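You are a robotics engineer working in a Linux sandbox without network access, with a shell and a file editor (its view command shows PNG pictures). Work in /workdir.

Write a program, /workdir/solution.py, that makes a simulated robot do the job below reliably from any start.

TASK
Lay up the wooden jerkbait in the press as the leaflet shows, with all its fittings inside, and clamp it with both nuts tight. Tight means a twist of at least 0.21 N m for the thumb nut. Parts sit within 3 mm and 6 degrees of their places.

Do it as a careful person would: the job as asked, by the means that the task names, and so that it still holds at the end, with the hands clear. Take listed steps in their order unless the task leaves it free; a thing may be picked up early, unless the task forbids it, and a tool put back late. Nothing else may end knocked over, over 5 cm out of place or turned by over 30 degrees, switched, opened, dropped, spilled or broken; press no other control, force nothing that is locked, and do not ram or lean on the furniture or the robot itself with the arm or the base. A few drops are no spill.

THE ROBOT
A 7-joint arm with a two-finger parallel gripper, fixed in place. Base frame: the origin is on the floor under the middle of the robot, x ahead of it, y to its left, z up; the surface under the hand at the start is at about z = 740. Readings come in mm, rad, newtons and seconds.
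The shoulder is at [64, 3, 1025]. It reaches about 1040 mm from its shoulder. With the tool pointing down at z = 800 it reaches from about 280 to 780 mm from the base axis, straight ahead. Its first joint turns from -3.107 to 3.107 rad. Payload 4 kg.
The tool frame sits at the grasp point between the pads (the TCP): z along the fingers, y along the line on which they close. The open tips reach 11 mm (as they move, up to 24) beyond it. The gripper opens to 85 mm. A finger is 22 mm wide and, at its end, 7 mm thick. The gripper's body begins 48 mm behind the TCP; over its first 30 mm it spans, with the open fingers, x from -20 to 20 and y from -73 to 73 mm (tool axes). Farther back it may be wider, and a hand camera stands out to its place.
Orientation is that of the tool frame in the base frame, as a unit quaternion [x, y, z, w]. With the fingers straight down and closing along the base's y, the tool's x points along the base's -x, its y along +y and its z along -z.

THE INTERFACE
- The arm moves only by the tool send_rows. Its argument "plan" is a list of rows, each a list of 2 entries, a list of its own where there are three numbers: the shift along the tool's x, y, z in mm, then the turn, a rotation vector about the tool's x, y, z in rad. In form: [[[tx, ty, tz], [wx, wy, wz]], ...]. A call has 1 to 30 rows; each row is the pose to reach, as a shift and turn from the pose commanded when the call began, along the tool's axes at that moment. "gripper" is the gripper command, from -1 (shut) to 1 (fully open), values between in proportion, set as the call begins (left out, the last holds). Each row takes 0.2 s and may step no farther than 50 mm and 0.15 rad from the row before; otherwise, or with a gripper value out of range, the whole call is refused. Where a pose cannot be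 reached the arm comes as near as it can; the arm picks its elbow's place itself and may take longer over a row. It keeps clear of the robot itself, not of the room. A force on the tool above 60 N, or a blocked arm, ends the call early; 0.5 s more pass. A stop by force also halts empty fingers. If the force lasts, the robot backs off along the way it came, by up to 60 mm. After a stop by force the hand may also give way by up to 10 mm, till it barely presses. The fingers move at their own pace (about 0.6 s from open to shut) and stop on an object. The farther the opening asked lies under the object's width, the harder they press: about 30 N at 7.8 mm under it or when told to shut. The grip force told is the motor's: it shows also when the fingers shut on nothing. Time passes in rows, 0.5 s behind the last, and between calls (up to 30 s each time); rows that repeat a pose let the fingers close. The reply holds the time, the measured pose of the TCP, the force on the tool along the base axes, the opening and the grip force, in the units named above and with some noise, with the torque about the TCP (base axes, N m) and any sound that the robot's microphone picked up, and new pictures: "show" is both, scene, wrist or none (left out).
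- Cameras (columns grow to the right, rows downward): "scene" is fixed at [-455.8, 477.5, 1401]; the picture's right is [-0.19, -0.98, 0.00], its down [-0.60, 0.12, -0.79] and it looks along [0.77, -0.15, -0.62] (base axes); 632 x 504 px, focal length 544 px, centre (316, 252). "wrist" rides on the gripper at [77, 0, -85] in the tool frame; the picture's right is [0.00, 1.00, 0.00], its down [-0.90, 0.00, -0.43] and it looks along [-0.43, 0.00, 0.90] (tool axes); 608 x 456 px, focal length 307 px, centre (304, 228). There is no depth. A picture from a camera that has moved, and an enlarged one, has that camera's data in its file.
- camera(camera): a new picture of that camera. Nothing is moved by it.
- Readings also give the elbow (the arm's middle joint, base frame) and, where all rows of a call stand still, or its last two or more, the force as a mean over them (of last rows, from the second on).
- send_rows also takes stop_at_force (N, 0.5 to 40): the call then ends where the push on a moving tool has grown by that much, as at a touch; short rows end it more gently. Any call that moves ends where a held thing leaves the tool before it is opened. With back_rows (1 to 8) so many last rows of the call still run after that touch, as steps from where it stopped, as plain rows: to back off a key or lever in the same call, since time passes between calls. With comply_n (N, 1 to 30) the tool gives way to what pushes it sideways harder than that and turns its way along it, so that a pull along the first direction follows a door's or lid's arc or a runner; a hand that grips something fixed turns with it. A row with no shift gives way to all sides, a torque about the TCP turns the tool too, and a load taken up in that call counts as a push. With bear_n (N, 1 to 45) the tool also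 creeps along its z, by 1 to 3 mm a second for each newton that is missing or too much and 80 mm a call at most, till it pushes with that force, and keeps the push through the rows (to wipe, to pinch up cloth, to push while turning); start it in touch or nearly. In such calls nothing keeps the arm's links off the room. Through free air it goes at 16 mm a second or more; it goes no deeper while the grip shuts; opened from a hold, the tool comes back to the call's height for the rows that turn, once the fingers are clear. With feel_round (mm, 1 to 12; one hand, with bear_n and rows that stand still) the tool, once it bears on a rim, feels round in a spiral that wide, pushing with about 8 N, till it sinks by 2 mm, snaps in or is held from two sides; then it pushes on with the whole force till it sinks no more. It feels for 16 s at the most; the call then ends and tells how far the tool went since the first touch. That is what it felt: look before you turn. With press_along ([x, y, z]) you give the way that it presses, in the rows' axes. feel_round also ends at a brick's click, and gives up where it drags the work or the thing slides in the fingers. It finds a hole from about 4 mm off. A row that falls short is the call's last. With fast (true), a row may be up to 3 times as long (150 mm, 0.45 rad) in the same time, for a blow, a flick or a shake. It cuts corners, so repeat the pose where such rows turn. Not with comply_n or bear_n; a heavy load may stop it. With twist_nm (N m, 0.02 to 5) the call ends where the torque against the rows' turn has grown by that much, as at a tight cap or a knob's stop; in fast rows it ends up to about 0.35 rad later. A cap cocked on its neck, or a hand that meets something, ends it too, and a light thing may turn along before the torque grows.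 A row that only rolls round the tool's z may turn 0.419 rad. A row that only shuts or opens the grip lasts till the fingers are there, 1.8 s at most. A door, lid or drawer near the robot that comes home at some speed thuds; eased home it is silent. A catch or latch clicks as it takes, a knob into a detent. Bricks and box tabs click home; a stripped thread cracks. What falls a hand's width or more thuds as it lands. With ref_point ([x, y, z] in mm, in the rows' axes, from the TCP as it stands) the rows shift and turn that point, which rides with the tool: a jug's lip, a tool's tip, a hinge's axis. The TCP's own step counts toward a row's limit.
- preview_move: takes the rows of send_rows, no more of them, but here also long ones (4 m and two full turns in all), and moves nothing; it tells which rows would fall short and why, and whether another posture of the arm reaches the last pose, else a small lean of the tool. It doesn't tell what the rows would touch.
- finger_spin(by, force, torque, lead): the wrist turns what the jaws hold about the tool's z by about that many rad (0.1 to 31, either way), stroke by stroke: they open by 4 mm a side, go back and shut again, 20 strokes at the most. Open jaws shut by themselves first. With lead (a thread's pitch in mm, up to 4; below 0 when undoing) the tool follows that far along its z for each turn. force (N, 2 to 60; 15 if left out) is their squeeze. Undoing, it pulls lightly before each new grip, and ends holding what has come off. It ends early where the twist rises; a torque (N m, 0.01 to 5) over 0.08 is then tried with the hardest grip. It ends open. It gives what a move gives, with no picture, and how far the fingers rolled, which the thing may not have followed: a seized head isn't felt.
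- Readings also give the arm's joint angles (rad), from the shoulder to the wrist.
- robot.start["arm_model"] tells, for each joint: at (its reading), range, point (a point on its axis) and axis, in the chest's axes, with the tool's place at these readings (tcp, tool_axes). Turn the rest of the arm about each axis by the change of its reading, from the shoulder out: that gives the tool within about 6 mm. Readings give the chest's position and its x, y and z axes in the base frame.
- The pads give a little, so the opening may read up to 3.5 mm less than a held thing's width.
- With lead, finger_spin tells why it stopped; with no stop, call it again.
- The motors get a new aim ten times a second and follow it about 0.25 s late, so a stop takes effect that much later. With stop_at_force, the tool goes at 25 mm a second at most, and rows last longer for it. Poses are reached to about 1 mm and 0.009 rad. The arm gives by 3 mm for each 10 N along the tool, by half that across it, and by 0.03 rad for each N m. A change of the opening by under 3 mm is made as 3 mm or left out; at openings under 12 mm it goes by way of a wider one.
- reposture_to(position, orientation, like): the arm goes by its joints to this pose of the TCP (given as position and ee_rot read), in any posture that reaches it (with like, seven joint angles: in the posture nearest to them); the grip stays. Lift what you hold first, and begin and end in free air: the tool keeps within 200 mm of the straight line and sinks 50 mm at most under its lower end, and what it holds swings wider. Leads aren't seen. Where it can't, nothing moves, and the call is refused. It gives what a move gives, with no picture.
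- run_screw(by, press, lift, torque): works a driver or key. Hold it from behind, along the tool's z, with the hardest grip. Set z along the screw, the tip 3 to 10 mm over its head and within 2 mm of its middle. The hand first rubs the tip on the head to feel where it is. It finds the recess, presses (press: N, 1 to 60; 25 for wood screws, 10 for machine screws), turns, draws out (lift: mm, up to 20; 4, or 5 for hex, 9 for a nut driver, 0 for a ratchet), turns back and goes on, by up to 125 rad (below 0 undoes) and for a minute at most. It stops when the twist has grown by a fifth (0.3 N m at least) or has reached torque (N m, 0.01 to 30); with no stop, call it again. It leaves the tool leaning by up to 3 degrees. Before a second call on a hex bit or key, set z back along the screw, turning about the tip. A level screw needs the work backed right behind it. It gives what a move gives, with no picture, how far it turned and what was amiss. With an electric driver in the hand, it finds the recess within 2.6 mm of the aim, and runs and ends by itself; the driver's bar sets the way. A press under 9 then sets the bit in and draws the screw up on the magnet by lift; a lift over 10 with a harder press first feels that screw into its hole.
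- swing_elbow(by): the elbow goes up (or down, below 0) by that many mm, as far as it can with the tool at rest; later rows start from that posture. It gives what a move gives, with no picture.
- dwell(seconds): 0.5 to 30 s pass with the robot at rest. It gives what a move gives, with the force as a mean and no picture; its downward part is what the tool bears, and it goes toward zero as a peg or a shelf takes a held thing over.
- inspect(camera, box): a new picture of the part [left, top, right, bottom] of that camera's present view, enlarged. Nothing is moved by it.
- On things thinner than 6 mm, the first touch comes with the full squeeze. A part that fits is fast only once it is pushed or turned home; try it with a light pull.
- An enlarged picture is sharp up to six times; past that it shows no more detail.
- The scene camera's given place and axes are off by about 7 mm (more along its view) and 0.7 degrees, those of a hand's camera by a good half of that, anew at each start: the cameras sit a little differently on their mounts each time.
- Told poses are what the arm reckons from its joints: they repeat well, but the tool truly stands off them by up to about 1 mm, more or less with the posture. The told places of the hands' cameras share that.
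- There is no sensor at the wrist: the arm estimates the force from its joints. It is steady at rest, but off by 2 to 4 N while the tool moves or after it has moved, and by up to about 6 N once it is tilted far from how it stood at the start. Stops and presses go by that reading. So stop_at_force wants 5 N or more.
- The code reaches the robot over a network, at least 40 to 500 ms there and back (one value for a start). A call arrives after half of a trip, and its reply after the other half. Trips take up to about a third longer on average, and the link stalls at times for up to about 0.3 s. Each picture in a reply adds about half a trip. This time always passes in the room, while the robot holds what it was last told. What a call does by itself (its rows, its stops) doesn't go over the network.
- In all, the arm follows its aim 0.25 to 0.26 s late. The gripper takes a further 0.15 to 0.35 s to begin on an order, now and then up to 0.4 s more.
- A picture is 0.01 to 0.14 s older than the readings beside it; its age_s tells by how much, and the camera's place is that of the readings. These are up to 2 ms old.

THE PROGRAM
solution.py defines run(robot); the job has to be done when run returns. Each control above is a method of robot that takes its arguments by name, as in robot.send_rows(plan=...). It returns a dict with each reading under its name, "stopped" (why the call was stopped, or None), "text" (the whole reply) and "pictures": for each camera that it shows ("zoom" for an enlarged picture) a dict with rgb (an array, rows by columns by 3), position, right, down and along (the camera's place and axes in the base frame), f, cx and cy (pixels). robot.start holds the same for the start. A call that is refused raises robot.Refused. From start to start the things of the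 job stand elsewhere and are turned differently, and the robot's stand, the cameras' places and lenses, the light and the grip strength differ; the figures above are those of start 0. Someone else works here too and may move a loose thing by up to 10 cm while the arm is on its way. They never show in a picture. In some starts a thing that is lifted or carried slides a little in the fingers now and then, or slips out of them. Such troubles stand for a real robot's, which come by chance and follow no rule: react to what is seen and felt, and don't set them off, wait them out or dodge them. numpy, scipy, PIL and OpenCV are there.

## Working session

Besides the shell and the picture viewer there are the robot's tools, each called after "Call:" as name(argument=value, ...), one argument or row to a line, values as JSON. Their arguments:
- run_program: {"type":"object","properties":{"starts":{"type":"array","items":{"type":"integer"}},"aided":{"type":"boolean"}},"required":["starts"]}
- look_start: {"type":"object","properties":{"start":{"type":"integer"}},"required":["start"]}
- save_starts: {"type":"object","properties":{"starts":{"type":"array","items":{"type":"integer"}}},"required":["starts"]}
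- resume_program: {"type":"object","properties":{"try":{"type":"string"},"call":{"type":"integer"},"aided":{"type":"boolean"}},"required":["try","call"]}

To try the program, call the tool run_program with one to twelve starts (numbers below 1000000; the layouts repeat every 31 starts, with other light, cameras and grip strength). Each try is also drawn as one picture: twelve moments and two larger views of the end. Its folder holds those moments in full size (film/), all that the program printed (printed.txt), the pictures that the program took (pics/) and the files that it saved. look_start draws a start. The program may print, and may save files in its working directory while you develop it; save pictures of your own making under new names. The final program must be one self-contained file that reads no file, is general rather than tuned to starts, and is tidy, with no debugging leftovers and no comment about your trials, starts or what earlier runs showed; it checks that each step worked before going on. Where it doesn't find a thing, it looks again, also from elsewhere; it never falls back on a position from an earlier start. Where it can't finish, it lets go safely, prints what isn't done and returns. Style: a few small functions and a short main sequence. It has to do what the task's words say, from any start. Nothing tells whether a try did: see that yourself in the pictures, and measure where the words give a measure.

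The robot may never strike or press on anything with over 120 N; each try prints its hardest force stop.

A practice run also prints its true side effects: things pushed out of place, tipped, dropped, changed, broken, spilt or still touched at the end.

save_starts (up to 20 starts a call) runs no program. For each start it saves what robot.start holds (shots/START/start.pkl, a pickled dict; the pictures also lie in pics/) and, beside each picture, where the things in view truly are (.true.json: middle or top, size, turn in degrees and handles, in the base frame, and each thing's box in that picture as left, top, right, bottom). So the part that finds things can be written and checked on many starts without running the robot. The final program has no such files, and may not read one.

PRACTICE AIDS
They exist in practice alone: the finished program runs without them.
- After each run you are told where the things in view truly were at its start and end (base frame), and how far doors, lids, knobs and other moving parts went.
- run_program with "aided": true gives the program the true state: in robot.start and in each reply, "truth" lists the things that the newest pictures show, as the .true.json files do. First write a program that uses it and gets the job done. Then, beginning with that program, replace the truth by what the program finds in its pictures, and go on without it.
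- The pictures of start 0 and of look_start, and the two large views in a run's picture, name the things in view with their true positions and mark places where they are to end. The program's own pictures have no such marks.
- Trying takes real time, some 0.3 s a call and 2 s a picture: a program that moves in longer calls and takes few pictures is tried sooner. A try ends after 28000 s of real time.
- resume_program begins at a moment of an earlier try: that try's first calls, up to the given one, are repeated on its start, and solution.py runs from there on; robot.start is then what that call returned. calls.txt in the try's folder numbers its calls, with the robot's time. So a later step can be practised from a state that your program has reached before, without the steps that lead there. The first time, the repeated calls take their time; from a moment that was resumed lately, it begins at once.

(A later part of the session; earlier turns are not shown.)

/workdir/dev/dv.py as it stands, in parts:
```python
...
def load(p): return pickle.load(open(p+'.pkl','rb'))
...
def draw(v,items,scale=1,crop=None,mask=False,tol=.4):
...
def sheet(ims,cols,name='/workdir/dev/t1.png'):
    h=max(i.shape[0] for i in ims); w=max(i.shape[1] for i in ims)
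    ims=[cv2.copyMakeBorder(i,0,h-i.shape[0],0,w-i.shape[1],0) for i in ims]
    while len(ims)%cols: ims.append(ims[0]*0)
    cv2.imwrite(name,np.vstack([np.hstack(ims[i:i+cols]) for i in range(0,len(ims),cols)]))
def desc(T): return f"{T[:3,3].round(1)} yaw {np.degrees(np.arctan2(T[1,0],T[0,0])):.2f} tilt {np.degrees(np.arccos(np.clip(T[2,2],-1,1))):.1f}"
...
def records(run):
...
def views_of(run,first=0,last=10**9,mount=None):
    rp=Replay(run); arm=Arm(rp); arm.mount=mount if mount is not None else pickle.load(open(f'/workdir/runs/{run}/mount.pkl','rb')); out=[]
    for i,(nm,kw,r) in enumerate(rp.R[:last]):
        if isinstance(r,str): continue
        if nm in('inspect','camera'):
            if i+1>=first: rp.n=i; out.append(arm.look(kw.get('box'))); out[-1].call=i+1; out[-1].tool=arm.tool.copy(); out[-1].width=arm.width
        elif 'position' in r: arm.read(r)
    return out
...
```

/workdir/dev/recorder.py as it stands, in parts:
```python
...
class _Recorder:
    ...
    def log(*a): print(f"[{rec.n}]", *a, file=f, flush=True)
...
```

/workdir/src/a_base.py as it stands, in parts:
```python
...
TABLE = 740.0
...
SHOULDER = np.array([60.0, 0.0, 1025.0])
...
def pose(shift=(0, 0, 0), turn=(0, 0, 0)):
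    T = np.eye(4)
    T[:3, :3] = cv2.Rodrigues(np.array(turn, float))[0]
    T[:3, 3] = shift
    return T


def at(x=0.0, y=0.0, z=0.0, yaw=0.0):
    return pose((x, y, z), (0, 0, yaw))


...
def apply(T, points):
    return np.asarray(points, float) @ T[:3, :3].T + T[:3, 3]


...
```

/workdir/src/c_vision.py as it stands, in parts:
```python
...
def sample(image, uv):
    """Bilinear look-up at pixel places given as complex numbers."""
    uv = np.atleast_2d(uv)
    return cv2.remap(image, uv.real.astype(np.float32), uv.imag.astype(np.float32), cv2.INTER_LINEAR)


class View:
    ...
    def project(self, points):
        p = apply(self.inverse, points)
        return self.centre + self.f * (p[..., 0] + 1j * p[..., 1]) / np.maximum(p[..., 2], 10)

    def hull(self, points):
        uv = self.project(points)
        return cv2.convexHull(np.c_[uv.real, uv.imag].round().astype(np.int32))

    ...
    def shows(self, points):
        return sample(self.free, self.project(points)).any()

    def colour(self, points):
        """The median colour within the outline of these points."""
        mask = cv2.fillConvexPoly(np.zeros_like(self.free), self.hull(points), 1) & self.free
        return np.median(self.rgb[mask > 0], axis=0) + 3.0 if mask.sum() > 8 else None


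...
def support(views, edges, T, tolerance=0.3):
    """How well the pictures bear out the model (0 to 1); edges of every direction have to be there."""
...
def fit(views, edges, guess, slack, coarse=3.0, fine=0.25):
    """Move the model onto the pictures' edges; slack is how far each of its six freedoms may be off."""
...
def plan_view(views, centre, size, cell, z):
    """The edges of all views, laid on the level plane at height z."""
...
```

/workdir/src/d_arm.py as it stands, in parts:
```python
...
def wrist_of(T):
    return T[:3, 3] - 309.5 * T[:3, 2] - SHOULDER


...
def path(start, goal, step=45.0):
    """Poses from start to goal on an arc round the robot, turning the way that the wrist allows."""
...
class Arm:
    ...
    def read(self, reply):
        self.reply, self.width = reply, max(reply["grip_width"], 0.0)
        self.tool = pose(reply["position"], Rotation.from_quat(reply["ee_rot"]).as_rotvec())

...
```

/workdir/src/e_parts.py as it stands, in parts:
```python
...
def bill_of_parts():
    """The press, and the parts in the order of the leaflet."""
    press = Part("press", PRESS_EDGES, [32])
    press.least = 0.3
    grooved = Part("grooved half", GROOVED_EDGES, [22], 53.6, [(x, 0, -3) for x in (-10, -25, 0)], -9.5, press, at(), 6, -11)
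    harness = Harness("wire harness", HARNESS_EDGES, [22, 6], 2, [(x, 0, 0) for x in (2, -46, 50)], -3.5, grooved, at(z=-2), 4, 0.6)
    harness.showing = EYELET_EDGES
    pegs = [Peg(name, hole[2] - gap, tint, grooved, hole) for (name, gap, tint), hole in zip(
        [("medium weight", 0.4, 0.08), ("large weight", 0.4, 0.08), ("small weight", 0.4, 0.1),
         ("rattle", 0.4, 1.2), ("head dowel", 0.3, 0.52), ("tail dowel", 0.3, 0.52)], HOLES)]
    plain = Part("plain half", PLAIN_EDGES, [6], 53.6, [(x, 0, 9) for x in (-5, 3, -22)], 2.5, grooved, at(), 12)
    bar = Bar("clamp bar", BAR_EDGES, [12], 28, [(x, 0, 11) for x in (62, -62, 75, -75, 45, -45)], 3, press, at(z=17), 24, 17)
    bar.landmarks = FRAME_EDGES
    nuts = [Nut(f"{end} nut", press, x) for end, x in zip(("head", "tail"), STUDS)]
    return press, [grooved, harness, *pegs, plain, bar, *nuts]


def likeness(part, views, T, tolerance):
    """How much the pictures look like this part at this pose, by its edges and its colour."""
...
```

View /workdir/runs/027_start67/film.png

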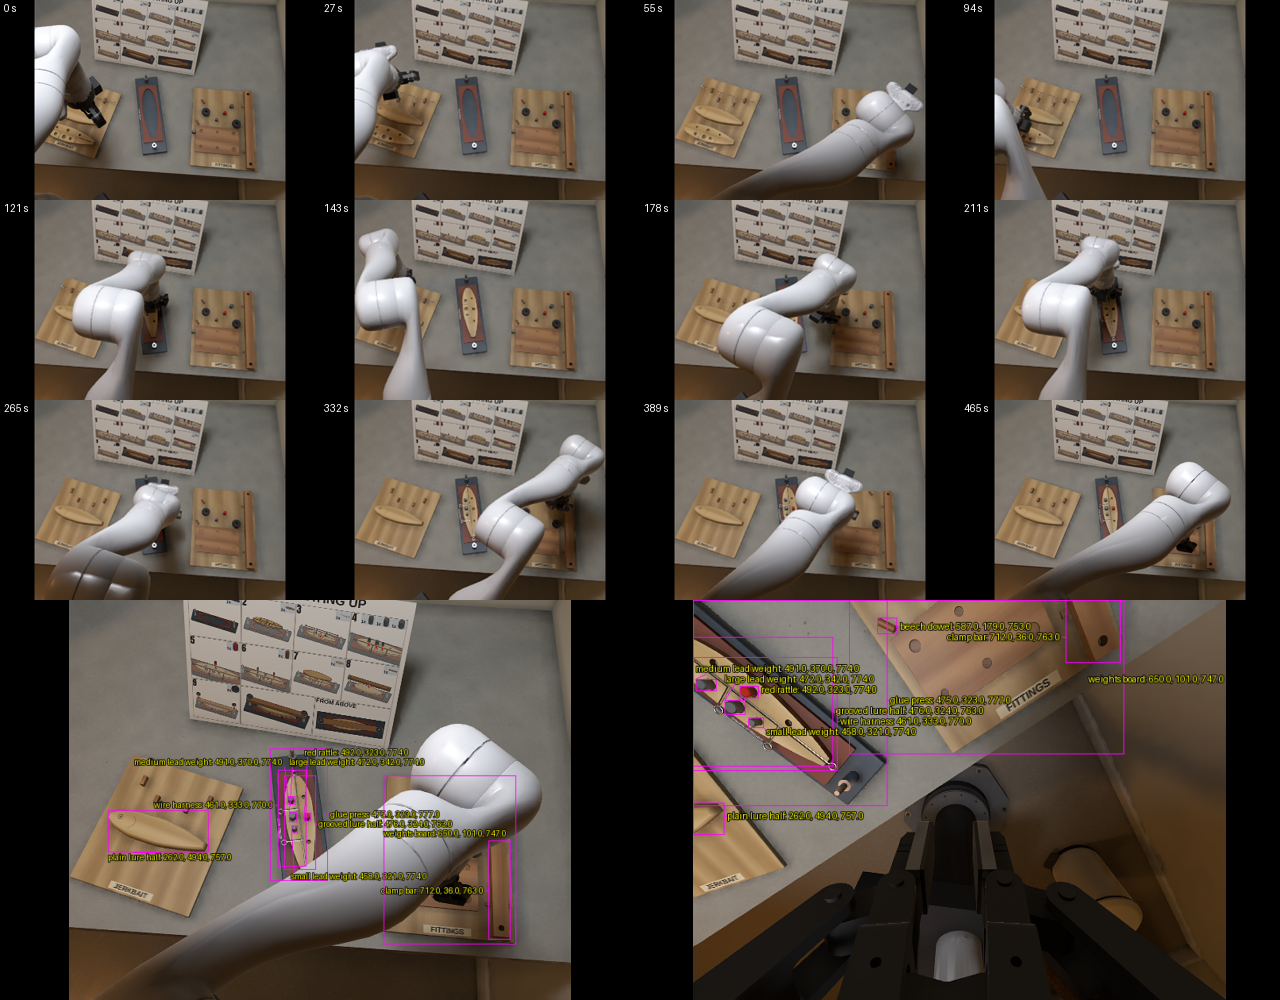

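```bash
cd /workdir/dev && python3 - <<'E'
from dv import *
s,R=records('027_start67')
for c in (283,287,314):
    r=R[c-1][2]; T=pose(r['position'],Rotation.from_quat(r['ee_rot']).as_rotvec()); print(c,wrist_of(T)+SHOULDER,r['elbow'])
ims=[]
for run in ('027_start67','027_start112','027_start73'):
    s,R=records(run); p=s['pictures']['scene']; im=p['rgb'][...,::-1].copy(); ims.append(cv2.resize((255*(im/255.)**.6).astype(np.uint8),(504,402))); print(p['position'],p['along'],s['position'])
for run in ('027_start67','027_start112','027_start73'):
    s,R=records(run); P=[r[2]['pictures']['zoom'] for r in R[:36] if r[0]=='inspect'][-4:]
    t=[cv2.resize(cv2.imread(p['file']),(252,189)) for p in P]; ims.append((255*(np.hstack([np.vstack(t[:2]),np.vstack(t[2:])])/255.)**.6).astype(np.uint8))
sheet(ims,3)
E
```

```text
283 [ 727.59 -125.41 1084.76] [434.0, -99.1, 1190.1]
287 [ 721.24 -115.14 1083.66] [429.9, -97.1, 1201.0]
314 [ 736.86  -98.31 1046.67] [446.1, -89.1, 1166.1]
[ 253.    18.3 1749.1] [ 0.26  0.3  -0.92] [292.4, 354.7, 1027.8]
[ 178.4  162.6 1858.3] [ 0.17  0.15 -0.97] [490.2, 21.0, 1089.9]
[-189.   696.9 1759.1] [ 0.42 -0.22 -0.88] [459.2, -20.2, 1084.1]
```

View /workdir/dev/t1.png

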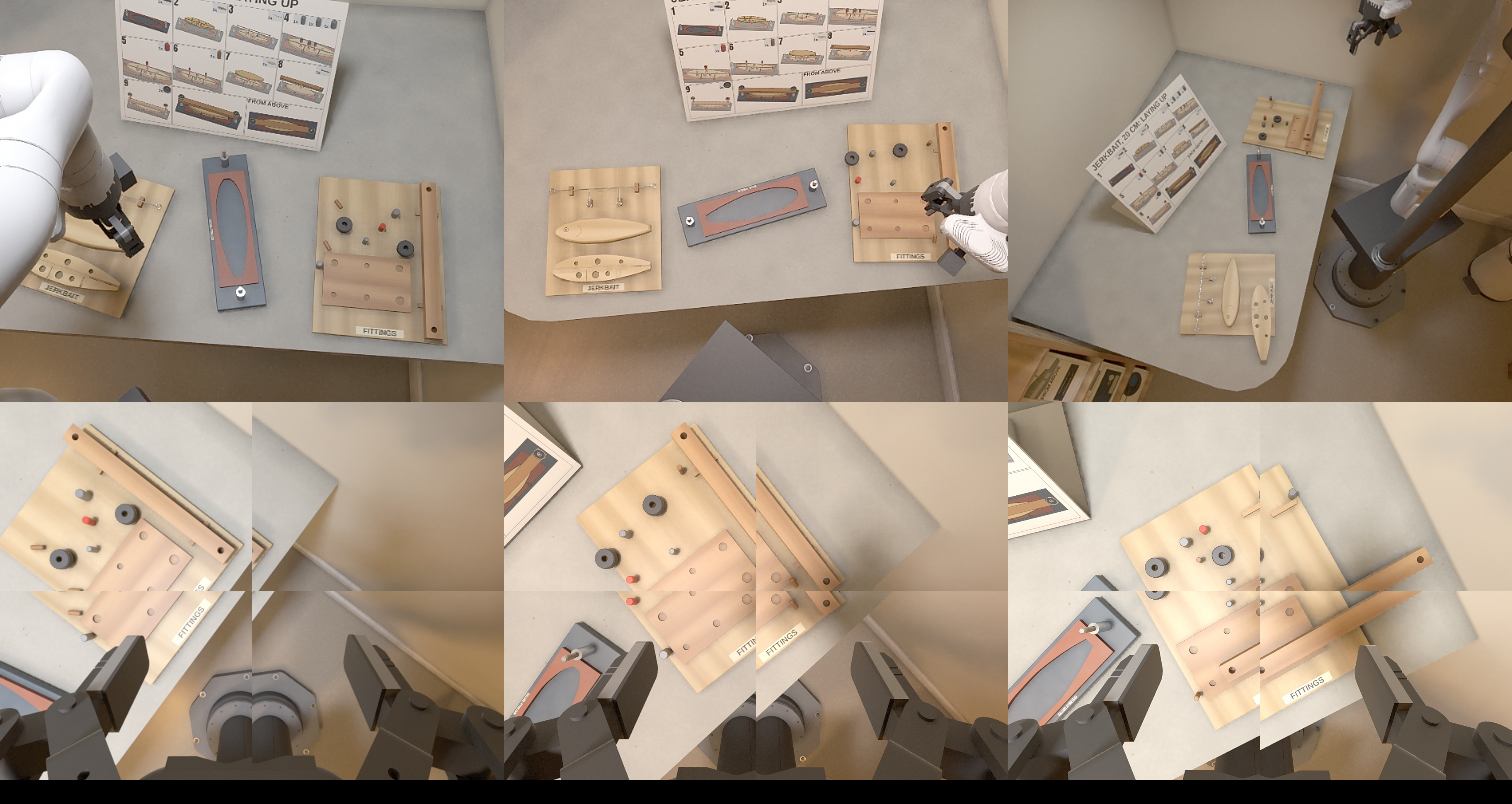

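```bash
cd /workdir/dev && cat mounts.py; python3 mounts.py 027 >/dev/null; cat > t.py <<'E'
from dv import *
import dv; dv.log=lambda *a:None
ims=[]
for run in ['027_start67','027_start112','027_start73','027_start82','027_start62','027_start71']:
    V=[v for v in views_of(run,12,36)]
    c=np.array([600,100]); size=500; cell=2.0
    F=plan_view(V,c,size,cell,TABLE)
    steps=(np.arange(size)-size//2)*cell
    grid=np.dstack([*np.meshgrid(c[0]+steps,c[1]+steps),np.full((size,size),TABLE)])
    tot=np.zeros((size,size,3),np.float32); n=np.zeros((size,size,1),np.float32)
    for v in V:
        uv=v.project(grid); m=sample(v.free,uv)[...,None]; tot+=m*sample(v.rgb,uv); n+=m
    im=(tot/np.maximum(n,1)).astype(np.uint8)[...,::-1]; e=np.clip(abs(F)*500,0,255).astype(np.uint8)
    im=np.where(e[...,None]>40,np.dstack([0*e,0*e,e])//1+im//3*np.array([1,1,0],np.uint8),im)[::-1].copy()
    cv2.putText(im,run[9:],(5,25),0,1,(0,255,0),2); ims.append(im)
sheet(ims,3)
E
python3 t.py
```

```text
from dv import *
import dv
dv.log=lambda *a:None
for d in sorted(glob.glob('/workdir/runs/%s_*'%sys.argv[1])):
    run=os.path.basename(d)
    if os.path.exists(d+'/mount.pkl'): continue
    rp=Replay(run); arm=Arm(rp)
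    k=[i for i,r in enumerate(rp.R) if r[0]=='inspect'][0]-1
    for r in rp.R[:k]:
        if isinstance(r[2],dict) and 'position' in r[2]: arm.read(r[2])
    arm.forget_aim(); rp.n=k; arm.calibrate(); pickle.dump(arm.mount,open(d+'/mount.pkl','wb')); print(run,(inv(MOUNT)@arm.mount)[:3,3])
```

View /workdir/dev/t1.png

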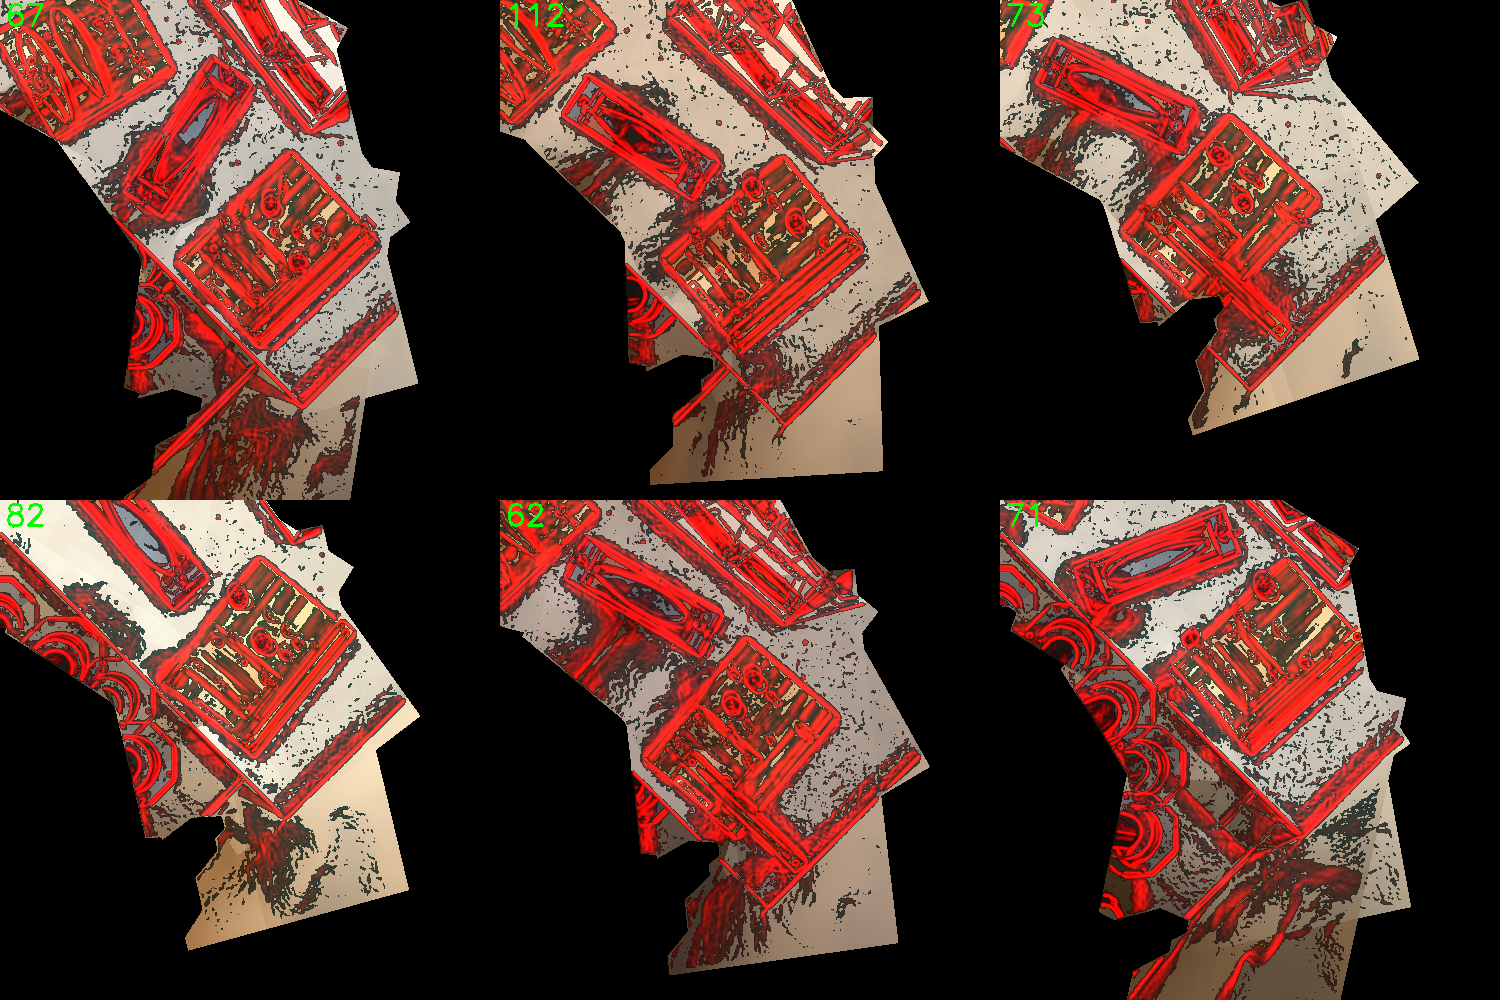

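```bash
cd /workdir/dev && cat > t.py <<'E'
from dv import *
import dv,re; dv.log=lambda *a:None
press,parts=bill_of_parts(); P={p.name:p for p in parts}
ims=[]
V=views_of('027_start71',20,125)
for c in [(572.3,365.6,759.9),(642,243,761)]:
    T=at(*c); p=P['rattle']
    vs=[v for v in V if v.shows(apply(T,p.points[::7]))]
    for v in vs:
        col=v.colour(apply(T,p.points/2))
        if col is not None:
            im=draw(v,[],crop=(T[:3,3],40))[50:350,50:350]; cv2.putText(im,f'{v.call} {np.log(col[0]/col[1]):.2f}',(5,25),0,.9,(0,255,0),2); ims.append(cv2.resize(im,(170,170)))
    o=[v for v in vs if v.call<52]; F=fit(o,p.edges,T,p.slack,2)
    print(desc(F),support(o,p.edges,F,.25),likeness(p,o,F,.25),likeness(P['medium weight'],o,F,.25))
sheet(ims,8)
E
python3 t.py
```

```text
[572.3 365.4 760.3] yaw -0.00 tilt 0.8 0.6182872560521586 0.502368543718289 0.6182872560521586
[640.4 242.  761.8] yaw 0.01 tilt 1.3 0.5229919383328577 -0.32801519018019076 0.5229919383328577
```

View /workdir/dev/t1.png

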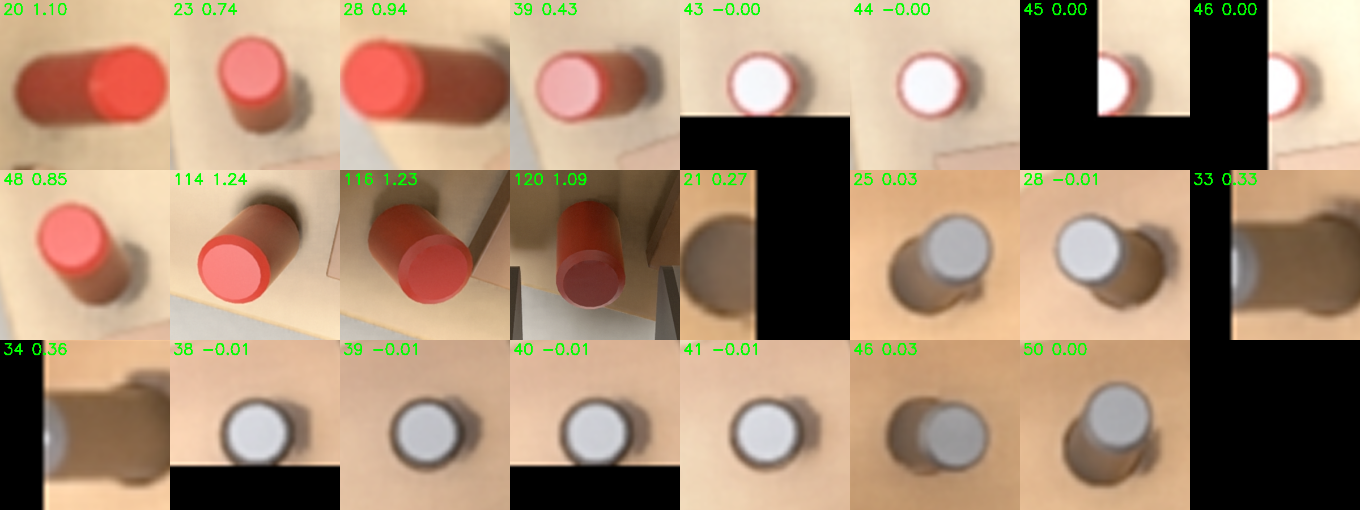

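```bash
cd /workdir/dev && cat > tint.py <<'E'
from dv import *
import dv,re; dv.log=lambda *a:None
press,parts=bill_of_parts(); P={p.name:p for p in parts if isinstance(p,Peg)}
out=[]
for d in sorted(glob.glob('/workdir/runs/018_*')+glob.glob('/workdir/runs/021_*')+glob.glob('/workdir/runs/027_*'))[int(sys.argv[1])::2]:
    run=os.path.basename(d); L=open(d+'/log.txt').read()
    C={}
    for m in re.finditer(r'\[(\d+)\]   confirm ([a-z ]+) ([\d.]+) shift .* at \[(.*)\] tilt ([\d.]+)',L):
        if m[2] in P and float(m[3])>.6 and float(m[5])<.1: C.setdefault(m[2],[]).append((int(m[1]),np.array(m[4].split(),float)))
    if not C: continue
    V=views_of(run,12,max(c[-1][0] for c in C.values()))
    for n,c in C.items():
        p=P[n]
        for kind,(call,pos) in (('survey',c[0]),('close',c[0]),('check',c[-1])):
            T=at(*pos); vs=[v for v in V if (v.call<52 if kind=='survey' else call-3<=v.call<=call)]
            px=[]
            for v in vs:
                if v.shows(apply(T,p.points[::7])):
                    mask=cv2.fillConvexPoly(np.zeros_like(v.free),v.hull(apply(T,p.points*.7)),1)&v.free
                    if mask.sum()>8: px.append(v.rgb[mask>0][::max(1,mask.sum()//300)] if kind!='survey' else v.rgb[mask>0])
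            out.append((run,'rattle' if run=='027_start71' and n=='medium weight' else n,kind,px))
pickle.dump(out,open(f'tint{sys.argv[1]}.pkl','wb'))
E
python3 tint.py 0 & python3 tint.py 1; wait; cat > t.py <<'E'
from dv import *
D=pickle.load(open('tint0.pkl','rb'))+pickle.load(open('tint1.pkl','rb'))
def t(px): px=px+3.; return np.log(px[:,0]/px[:,1])
F={'pool.5':lambda P:np.median(t(np.vstack(P))),'pool.7':lambda P:np.quantile(t(np.vstack(P)),.7),'viewq.7':lambda P:np.quantile([np.median(t(p)) for p in P],.7),'pool_rb':lambda P:np.median(np.log((np.vstack(P)[:,0]+3.)/(np.vstack(P)[:,2]+3.)))}
for kind in('survey','close','check'):
  for fn,f in F.items():
    print(kind,fn,' | '.join(f"{n[:6]} "+' '.join('%.2f'%q for q in np.quantile([f(d[3]) for d in D if n in d[1] and d[2]==kind and d[3]],[0,.1,.5,.9,1])) for n in('weight','dowel','rattle')))
E
python3 t.py
```

```text
survey pool.5 weight -0.07 0.01 0.08 0.17 0.23 | dowel -0.03 0.37 0.46 0.50 0.56 | rattle 0.77 0.86 1.14 1.24 1.30
survey pool.7 weight -0.06 0.11 0.18 0.24 0.32 | dowel -0.02 0.42 0.52 0.56 0.62 | rattle 0.95 1.07 1.25 1.35 1.38
survey viewq.7 weight -0.06 0.02 0.11 0.18 0.27 | dowel -0.03 0.39 0.48 0.52 0.58 | rattle 0.81 0.91 1.22 1.32 1.33
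survey pool_rb weight -0.16 0.00 0.14 0.35 0.49 | dowel -0.11 0.78 0.97 1.06 1.22 | rattle 0.96 1.23 1.47 1.59 1.65
close pool.5 weight 0.00 0.08 0.15 0.25 0.30 | dowel 0.42 0.45 0.52 0.57 0.64 | rattle 0.84 0.97 1.16 1.22 1.38
close pool.7 weight 0.03 0.15 0.23 0.32 0.41 | dowel 0.45 0.49 0.56 0.61 0.67 | rattle 0.97 1.06 1.36 1.43 1.55
close viewq.7 weight -0.00 0.07 0.14 0.24 0.29 | dowel 0.44 0.47 0.53 0.58 0.63 | rattle 0.93 0.96 1.21 1.31 1.44
close pool_rb weight -0.04 0.12 0.34 0.56 0.69 | dowel 0.96 1.02 1.14 1.26 1.38 | rattle 1.11 1.30 1.59 1.71 1.91
check pool.5 weight -0.04 -0.01 0.04 0.09 0.27 | dowel 0.32 0.36 0.42 0.46 0.48 | rattle 0.60 0.66 0.76 0.85 0.92
check pool.7 weight -0.02 0.04 0.13 0.20 0.33 | dowel 0.38 0.42 0.47 0.51 0.54 | rattle 0.67 0.72 0.88 1.01 1.04
check viewq.7 weight -0.04 -0.01 0.04 0.10 0.26 | dowel 0.35 0.38 0.45 0.47 0.53 | rattle 0.61 0.68 0.80 0.92 0.95
check pool_rb weight -0.09 -0.04 0.04 0.15 0.66 | dowel 0.75 0.83 0.92 1.01 1.03 | rattle 0.75 0.81 0.95 1.06 1.11
```

```bash
cd /workdir && ls && wc -l src/*.py && cat src/a_base.py src/b_shapes.py src/c_vision.py
```

```text
__pycache__
dev
pics
runs
shots
solution.py
src
src_old2
src_old3
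src_old4
start0
   95 src/a_base.py
   99 src/b_shapes.py
  209 src/c_vision.py
  189 src/d_arm.py
  306 src/e_parts.py
  477 src/f_job.py
   12 src/z_main.py
 1387 total
"""Lay up the wooden jerkbait in its press and clamp it with both thumb nuts.

Every part is found by fitting a model of its edges to pictures from the wrist
camera. Poses are 4 x 4 matrices; lengths are in mm, angles in rad.
"""
import contextlib
import itertools

import cv2
import numpy as np
from numpy.linalg import inv, norm
from scipy import fft
from scipy.interpolate import PchipInterpolator
from scipy.spatial.transform import Rotation

TABLE = 740.0
FACE = TABLE + 32       # the height of the lure's joint in the press
SHOULDER = np.array([60.0, 0.0, 1025.0])
UP = np.array([0.0, 0.0, 1.0])


class Trouble(Exception):
    """A step did not work out."""


# ---------------------------------------------------------------- geometry

def pose(shift=(0, 0, 0), turn=(0, 0, 0)):
    T = np.eye(4)
    T[:3, :3] = cv2.Rodrigues(np.array(turn, float))[0]
    T[:3, 3] = shift
    return T


def at(x=0.0, y=0.0, z=0.0, yaw=0.0):
    return pose((x, y, z), (0, 0, yaw))


def pitched(angle):
    return pose(turn=(0, angle, 0))


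def rolled(angle):
    return pose(turn=(angle, 0, 0))


def turn_of(T):
    return Rotation.from_matrix(T[:3, :3]).as_rotvec()


def apply(T, points):
    return np.asarray(points, float) @ T[:3, :3].T + T[:3, 3]


def unit(v):
    return v / np.maximum(norm(v, axis=-1, keepdims=True), 1e-9)


def wrap(angle):
    return (angle + np.pi) % (2 * np.pi) - np.pi


def azimuth(p):
    return np.arctan2(p[1] - SHOULDER[1], p[0] - SHOULDER[0])


def radius(p):
    return norm(p[:2] - SHOULDER[:2])


def tilt(T):
    return np.arccos(np.clip(abs(T[2, 2]), 0, 1))


def resemblance(A, B):
    """2 if two tool poses put the finger tips in much the same places, 3 if they also lean alike, else 0."""
    alike = norm(apply(A - B, (0, 0, 20))) < 9 and abs(A[:3, 1] @ B[:3, 1]) > 0.92
    return alike * (2 + (A[:3, 2] @ B[:3, 2] > 0.98))


DOWN = rolled(np.pi)


def to_polar(T):
    """A tool pose as azimuth, radius, height, heading against the azimuth, and lean."""
    q = Rotation.from_matrix((T @ DOWN)[:3, :3]).as_quat()
    heading, p = 2 * np.arctan2(q[2], q[3]), T[:3, 3]
    lean = turn_of(at(yaw=-azimuth(p)) @ T @ DOWN @ at(yaw=-heading) @ at(yaw=azimuth(p)))
    return np.array([azimuth(p), radius(p), p[2], wrap(heading - azimuth(p)), lean[0], lean[1]])


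def from_polar(az, r, z, heading=0.0, lean_x=0.0, lean_y=0.0):
    return at(*SHOULDER[:2], 0, az) @ pose((r, 0, z), (lean_x, lean_y, 0)) @ at(yaw=heading) @ DOWN


# ---------------------------------------------------------------- the parts' shapes
# Edges are rows of: point, direction, the normals of the two faces that meet
# there, and whether it is a crease (else it shows only as a silhouette).

def edge_rows(start, end, normal_a, normal_b, crease):
    columns = np.broadcast_arrays((start + end) / 2, unit(end - start), normal_a, normal_b)
    return np.column_stack([*columns, np.full(len(start), float(crease))])


def polygon(corners, step=5.0, closed=True):
    corners = np.array(corners, float)
    pairs = zip(corners, np.roll(corners, -1, 0) if closed else corners[1:])
    points = [np.linspace(a, b, max(1, round(norm(b - a) / step)), endpoint=False) for a, b in pairs]
    return np.vstack(points + [corners[:1] if closed else corners[-1:]])


def circle(r, x=0.0, y=0.0, count=24):
    angles = np.linspace(0, 2 * np.pi, count + 1)
    return (x, y) + r / np.cos(np.pi / count) ** 0.8 * np.c_[np.cos(angles), np.sin(angles)]


def rectangle(length, width, step=6.0):
    return polygon(np.array([(-1, -1), (1, -1), (1, 1), (-1, 1)]) * (length / 2, width / 2), step)


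def fish(xs, widths, grow=0.0):
    """A lure outline, head towards -x."""
    x = np.linspace(xs[0], xs[-1], 41)
    w = PchipInterpolator(xs, widths)(x) + grow
    x[[0, -1]] += (-grow, grow)
    return np.vstack([np.c_[x, -w], [(x[-1], 0)], np.c_[x, w][::-1], [(x[0], 0), (x[0], -w[0])]])


def raised(outline, z):
    return np.c_[outline, np.full(len(outline), float(z))]


def marks(outline, z, facing=UP):
    """A line on a flat face."""
    ring = raised(outline, z)
    return edge_rows(ring[:-1], ring[1:], facing, facing, True)


def loft(*levels, upright=0, skip=()):
    """The edges of a convex body through (outline, z) levels, from the bottom up."""
    rings = [raised(*level) for level in levels]
    bands = [unit(np.cross(np.diff(a, axis=0), b[1:] + b[:-1] - a[1:] - a[:-1])) for a, b in zip(rings, rings[1:])]
    faces = [-UP] + bands + [UP]
    rows = [edge_rows(ring[:-1], ring[1:], faces[i], faces[i + 1], True)
            for i, ring in enumerate(rings) if i not in skip]
    for a, b, band in zip(rings, rings[1:], bands):
        if upright and b[0, 2] - a[0, 2] > 3:
            cuts = [a[:-1] + (b - a)[:-1] * t for t in np.linspace(0.05, 0.95, upright + 1)]
            rows += [edge_rows(c, d, np.roll(band, 1, 0), band, False) for c, d in zip(cuts, cuts[1:])]
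    return np.vstack(rows)


def rod(*levels, x=0.0, y=0.0, **options):
    return loft(*[(circle(r, x, y), z) for r, z in levels], **options)


def peg_edges(r):
    return rod((r - 1.2, -10), (r, -8.8), (r, 8.8), (r - 1.2, 10), upright=10)


LURE_X = [-100, -91, -82, -72, -60, -45, -20, 0, 10, 20, 30, 60, 75, 90, 100]
LURE_W = [4.6, 12.2, 16.9, 20.4, 23.4, 26, 26.9, 26.75, 26.3, 25.2, 23.6, 18, 14.3, 10, 6.9]
FLANK_X = [-96, -88, -82, -72, -60, -45, -20, 0, 10, 20, 30, 60, 75, 90, 96]
FLANK_W = [3.4, 9.5, 12.6, 16.3, 19.3, 21.9, 22.6, 22.7, 22.3, 21.2, 19.6, 13.9, 10.2, 5.9, 4.1]
OUTLINE, FLANK = fish(LURE_X, LURE_W), fish(FLANK_X, FLANK_W)
HOLES = [(-46, -12.5, 6.2), (-12, -13.5, 7.4), (13, -12.5, 5.1), (-8, 13.5, 6.2), (-52, 12, 4.3), (40, 11, 4.3)]
DROPS = [(-29, -26.5), (34, -23)]
STUDS = (-135.0, 135.0)

PLATE_EDGES = np.vstack([marks(rectangle(310, 90, 10), -17), marks(rectangle(230, 72), -11)]
                        + [rod((4, 33), (4, 40), (3, 41), x=x, upright=6, skip=[0, 1]) for x in STUDS])
FRAME_EDGES = np.vstack([PLATE_EDGES] + [rod((8, -17), (8, 17), x=x, upright=6, skip=[0]) for x in STUDS])
PRESS_EDGES = np.vstack([FRAME_EDGES, marks(fish(LURE_X, LURE_W, 0.8), -11)])
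GROOVED_EDGES = np.vstack(
    [marks(OUTLINE, 0)] + [marks(circle(r, x, y), 0) for x, y, r in HOLES]
    + [marks(polygon([(-97, y), (97, y)], 8, False), 0) for y in (-2, 2)]
    + [marks(polygon([(x + dx, -3), (x + dx, y)], 5, False), 0) for x, y in DROPS for dx in (-2, 2)])
PLAIN_EDGES = np.vstack(
    [loft((OUTLINE, 0), (OUTLINE, 11), (FLANK, 17)), marks(circle(5, -75, 3.4), 17), marks(circle(1.8, -75, 3.4, 12), 17)])
EYELET_EDGES = np.vstack([marks(circle(r, x, y, 12), 0.8) for r in (3.6, 5.6)
                          for x, y in [(-107.6, 0), (107.6, 0)] + [(x, -34.6) for x, _ in DROPS]])
HARNESS_EDGES = np.vstack(
    [EYELET_EDGES] + [marks(polygon([(-102, side), (102, side)], 5, False), 0.8) for side in (-1, 1)]
    + [marks(polygon([(x + side, -2), (x + side, -29)], 4, False), 0.8) for x, _ in DROPS for side in (-1, 1)])
BAR_EDGES = np.vstack(
    [loft((rectangle(300, 28), 0), (rectangle(300, 28), 16))] + [marks(circle(5.25, x), 16) for x in STUDS])
NUT_EDGES = np.vstack(
    [rod((15.3, 5), (15.3, 15.7), (14, 17), upright=4), marks(circle(5.1), 17), marks(circle(8.5), 0, -UP)])
LEAFLET_FOOT = marks(polygon([(-210, 0), (210, 0)], 6, False), 0)
LEAFLET_EDGES = np.vstack([LEAFLET_FOOT] + [edge_rows(side[:-1], side[1:], UP, UP, True) for side in
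                                            [np.linspace((x, 0, 0), (x, 141, 265), 40) for x in (-210, 210)]])
LEAFLET_SHEET = np.vstack([np.linspace((x, 0, 0), (x, 141, 265), 20) for x in range(-210, 211, 15)])


# ---------------------------------------------------------------- seeing

MOUNT = pose((77, 0, -85)) @ pitched(-np.radians(25.45)) @ at(yaw=np.pi / 2)


def tip_depth(width):
    """How far the finger tips reach beyond the TCP at this opening."""
    return np.sqrt(57.15 ** 2 - (width / 2 - 5.83) ** 2) - 33.1


def hand_boxes(width):
    """The hand as boxes (low corner, high corner) in the tool frame, on the side of +y."""
    y, tip = width / 2, tip_depth(width)
    return np.array([[(-11, y, tip - 12), (11, y + 6.6, tip)],
                     [(-11, y, tip - 38), (11, y + 13, tip - 12)],
                     [(-19, np.clip(7, y - 4, y), tip - 54), (19, y + 19, tip - 41)],
                     [(-19, np.clip(7, y - 16, y), -48), (19, y + 35, tip - 52)],
                     [(-20, 0, -78), (20, 73, -48)],
                     [(-48, 0, -310), (48, 48, -78)],
                     [(45, 0, -120), (102, 48, -72)]])


def corners(box):
    return np.array(list(itertools.product(*box.T)))


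def edge_field(image, blur=0.7):
    """Colour gradients as complex numbers with the angle doubled, and their noise level."""
    smooth = cv2.GaussianBlur(np.sqrt(image.astype(np.float32) + 4), (0, 0), blur)
    gradient = cv2.Sobel(smooth, -1, 1, 0) + 1j * cv2.Sobel(smooth, -1, 0, 1)
    field = (gradient.astype(np.complex64) ** 2).sum(2)
    return field, max(6 * float(np.median(abs(field[::3, ::3]))), 0.1)


def blurred(field, sigma):
    return cv2.GaussianBlur(field.real, (0, 0), sigma) + 1j * cv2.GaussianBlur(field.imag, (0, 0), sigma)


def sample(image, uv):
    """Bilinear look-up at pixel places given as complex numbers."""
    uv = np.atleast_2d(uv)
    return cv2.remap(image, uv.real.astype(np.float32), uv.imag.astype(np.float32), cv2.INTER_LINEAR)


class View:
    """One picture with its camera pose, its edges and the part of it that nothing hides."""

    def __init__(self, picture, camera):
        self.rgb, self.f = picture["rgb"], picture["f"]
        self.centre = complex(picture["cx"] - 0.5, picture["cy"] - 0.5)
        self.camera, self.inverse = camera, inv(camera)
        field, self.noise = edge_field(self.rgb)
        self.field = np.dstack([field.real, field.imag])
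        self.free = np.zeros(field.shape, np.uint8)
        self.free[2:-2, 2:-2] = 1

    def project(self, points):
        p = apply(self.inverse, points)
        return self.centre + self.f * (p[..., 0] + 1j * p[..., 1]) / np.maximum(p[..., 2], 10)

    def hull(self, points):
        uv = self.project(points)
        return cv2.convexHull(np.c_[uv.real, uv.imag].round().astype(np.int32))

    def hide(self, points):
        outline = self.hull(points)
        cv2.fillConvexPoly(self.free, outline, 0)
        cv2.polylines(self.free, [outline], True, 0, 5)

    def contour(self, edges, T):
        """The edge points that show: place in the part, pixel, normal, and its change with the place."""
        to_camera = self.inverse @ T
        sight = inv(to_camera)[:3, 3] - edges[:, :3]
        front_a, front_b = (sight * edges[:, 6:9]).sum(1) > 0, (sight * edges[:, 9:12]).sum(1) > 0
        edges = edges[np.where(edges[:, 12] > 0, front_a | front_b, front_a ^ front_b)]
        uv = self.project(apply(T, edges[:, :3]))
        shown = sample(self.free, uv)[0] > 0 if len(uv) else []
        edges, uv = edges[shown], uv[shown]
        normal = 1j * (self.project(apply(T, edges[:, :3] + 0.1 * edges[:, 3:6])) - uv)
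        normal /= abs(normal) + 1e-12
        ray = (uv - self.centre) / self.f
        slope = np.c_[normal.real, normal.imag, -(normal * ray.conj()).real]
        slope *= self.f / np.maximum(apply(to_camera, edges[:, :3])[:, 2:], 10)
        return edges[:, :3], uv, normal, slope @ to_camera[:3, :3]

    def nearest_edges(self, uv, normal, sigma):
        """For each point, how far along its normal a matching edge lies, and how sure that is."""
        steps = np.arange(-np.ceil(2.5 * sigma) - 1, np.ceil(2.5 * sigma) + 1.5, 0.5 if sigma < 3 else 1.0)
        line = uv[:, None] + normal[:, None] * steps
        field = sample(self.field, line).view(np.complex64)[..., 0]
        power = np.maximum(2 * (field * normal[:, None].conj() ** 2).real - abs(field), 0) * sample(self.free, line)
        height = np.sqrt(power)
        before, here, after = height[:, :-2], height[:, 1:-1], height[:, 2:]
        peak = (here > before) & (here >= after)
        shift = 0.5 * (before - after) / np.minimum(before - 2 * here + after, -1e-9)
        offset = steps[1:-1] + np.where(peak, shift, 0) * (steps[1] - steps[0])
        weight = peak * here ** 2 / (here ** 2 + self.noise) * np.exp(-0.5 * (offset / sigma) ** 2)
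        pull = weight * here ** 0.5
        return (pull * offset).sum(1) / (pull.sum(1) + 1e-9), weight.max(1)

    def shows(self, points):
        return sample(self.free, self.project(points)).any()

    def colour(self, points):
        """The median colour within the outline of these points."""
        mask = cv2.fillConvexPoly(np.zeros_like(self.free), self.hull(points), 1) & self.free
        return np.median(self.rgb[mask > 0], axis=0) + 3.0 if mask.sum() > 8 else None


def matches(views, edges, T, tolerance):
    """Per view: the model's visible points, their slopes, normals, edge offsets, weights and the tolerance in px."""
    for view in views:
        points, uv, normal, slope = view.contour(getattr(view, "edges", edges), T)
        if len(points) >= 4:
            sigma = np.hypot(tolerance * np.median(norm(slope, axis=1)), 0.6)
            yield (points, slope, normal, *view.nearest_edges(uv, normal, sigma), sigma)


def support(views, edges, T, tolerance=0.3):
    """How well the pictures bear out the model (0 to 1); edges of every direction have to be there."""
    found, total = np.zeros((2, 3))
    for _, _, normal, _, weight, _ in matches(views, edges, T, tolerance):
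        sector = (abs(np.angle(normal ** 2 * (normal ** 2).sum().conj())) * 0.95).astype(int)
        found += np.bincount(sector, weight, 3)
        total += np.bincount(sector, minlength=3)
    if not total.any():
        return 0.0
    return np.exp(np.average(np.log(found / (total + 5) + 0.05), weights=np.sqrt(total))) - 0.05


def fit(views, edges, guess, slack, coarse=3.0, fine=0.25):
    """Move the model onto the pictures' edges; slack is how far each of its six freedoms may be off."""
    prior = np.diag(1 / np.array(slack, float) ** 2)
    T, moved = guess, np.zeros(6)
    for tolerance in np.geomspace(coarse, fine, 7).repeat(2):
        stiffness, pull = prior.copy(), -prior @ moved
        for points, slope, _, offset, weight, sigma in matches(views, edges, T, tolerance):
            rows = np.c_[slope, np.cross(points, slope)]
            weighted = rows.T * weight / (3 * sigma ** 2)
            stiffness += weighted @ rows
            pull += weighted @ offset
        step = np.linalg.solve(stiffness, pull)
        T, moved = T @ pose(step[:3], step[3:]), moved + step
    return T


def plan_view(views, centre, size, cell, z):
    """The edges of all views, laid on the level plane at height z."""
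    steps = (np.arange(size) - size // 2) * cell
    grid = np.dstack([*np.meshgrid(centre[0] + steps, centre[1] + steps), np.full((size, size), z)])
    total, count = np.zeros((size, size), np.complex64), np.zeros((size, size), np.float32)
    for view in views:
        x, y, w, h = 8 * np.array(cv2.boundingRect(sample(view.free, view.project(grid[::8, ::8]))))
        if w and h:
            patch = np.s_[max(y - 8, 0):y + h, max(x - 8, 0):x + w]
            uv = view.project(grid[patch])
            seen = cv2.erode(sample(view.free, uv), np.ones((3, 3), np.uint8))
            pixels = cell * view.f / (view.camera[2, 3] - z)
            field, _ = edge_field(sample(cv2.GaussianBlur(view.rgb, (0, 0), 0.4 * pixels), uv), 0.5)
            total[patch] += seen * field / (cv2.GaussianBlur(abs(field), (0, 0), 1.5) + 2 * view.noise)
            count[patch] += seen
    return blurred(total / (count + 0.5), 0.8)


class Area:
    """A square piece of the table as some views show it, to be searched for parts."""

    def __init__(self, views, centre, reach, cell):
        self.views, self.centre, self.cell = views, centre[:2], cell
        self.size, self.spectra = fft.next_fast_len(int(2 * reach / cell)), {}

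    def match(self, z, places, normals):
        kernel = np.zeros_like(self.spectra[z])
        np.add.at(kernel, (places.imag.round().astype(int), places.real.round().astype(int)), normals ** 2 / len(places))
        return np.maximum(fft.ifft2(self.spectra[z] * fft.fft2(kernel).conj()).real, 0)

    def candidates(self, edges, rest, yaws, count):
        """The poses at which the plan of a part that rests like this matches best."""
        points, facing = apply(rest, edges[:, :3]), edges[:, 6:12].reshape(-1, 2, 3) @ rest[2, :3] > 1e-3
        shown = np.where(edges[:, 12] > 0, facing.any(1), facing[:, 0] ^ facing[:, 1])
        z = 4 * round(np.median(points[shown, 2]) / 4)
        if z not in self.spectra:
            self.spectra[z] = fft.fft2(plan_view(self.views, self.centre, self.size, self.cell, z))
        place = (points[shown] @ (1, 1j, 0)) / self.cell
        normal = 1j * (edges[shown, 3:6] @ rest[:3, :3].T @ (1, 1j, 0))
        lengthwise = (normal ** 2 * (normal ** 2).sum().conj()).real > 0.7 * abs((normal ** 2).sum())
        best, best_yaw = np.zeros((2, self.size, self.size), np.float32)
        for yaw in yaws:
            turn = np.exp(1j * yaw)
            score = np.prod([self.match(z, place[group] * turn, normal[group] * turn)
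                             for group in (lengthwise, ~lengthwise) if group.any()], axis=0)
            best_yaw[score > best] = yaw
            best = np.maximum(best, score)
        rows, columns = np.nonzero((best > 0) & (best == cv2.dilate(best, np.ones((7, 7), np.uint8))))
        places = self.centre + (np.c_[columns, rows] - self.size // 2) * self.cell
        return [at(*places[k], 0, best_yaw[rows[k], columns[k]]) @ rest
                for k in np.argsort(-best[rows, columns])[:count]]


def finger_edges(width):
    """The edges of both finger pads that the wrist camera sees."""
    y, tip = width / 2 + 0.08, tip_depth(width)
    lines = [((11, y + 6.55, tip - 12), (11, y + 6.55, tip - 6)), ((11, y + 1.54, tip - 35), (11, y + 1.54, tip - 7)),
             ((11, y + 2.2, tip - 37.56), (11, y + 6.2, tip - 37.56)), ((-11, y, tip - 25), (-11, y, tip - 7)),
             ((10.23, y + 1, tip - 2.34), (10.23, y + 6, tip - 2.34)), ((6, y, tip), (-6, y, tip))]
    runs = [np.linspace(a, b, 11) * (1, side, 1) for a, b in lines for side in (-1, 1)]
    return np.vstack([edge_rows(run[:-1], run[1:], -UP, -UP, True) for run in runs])
```

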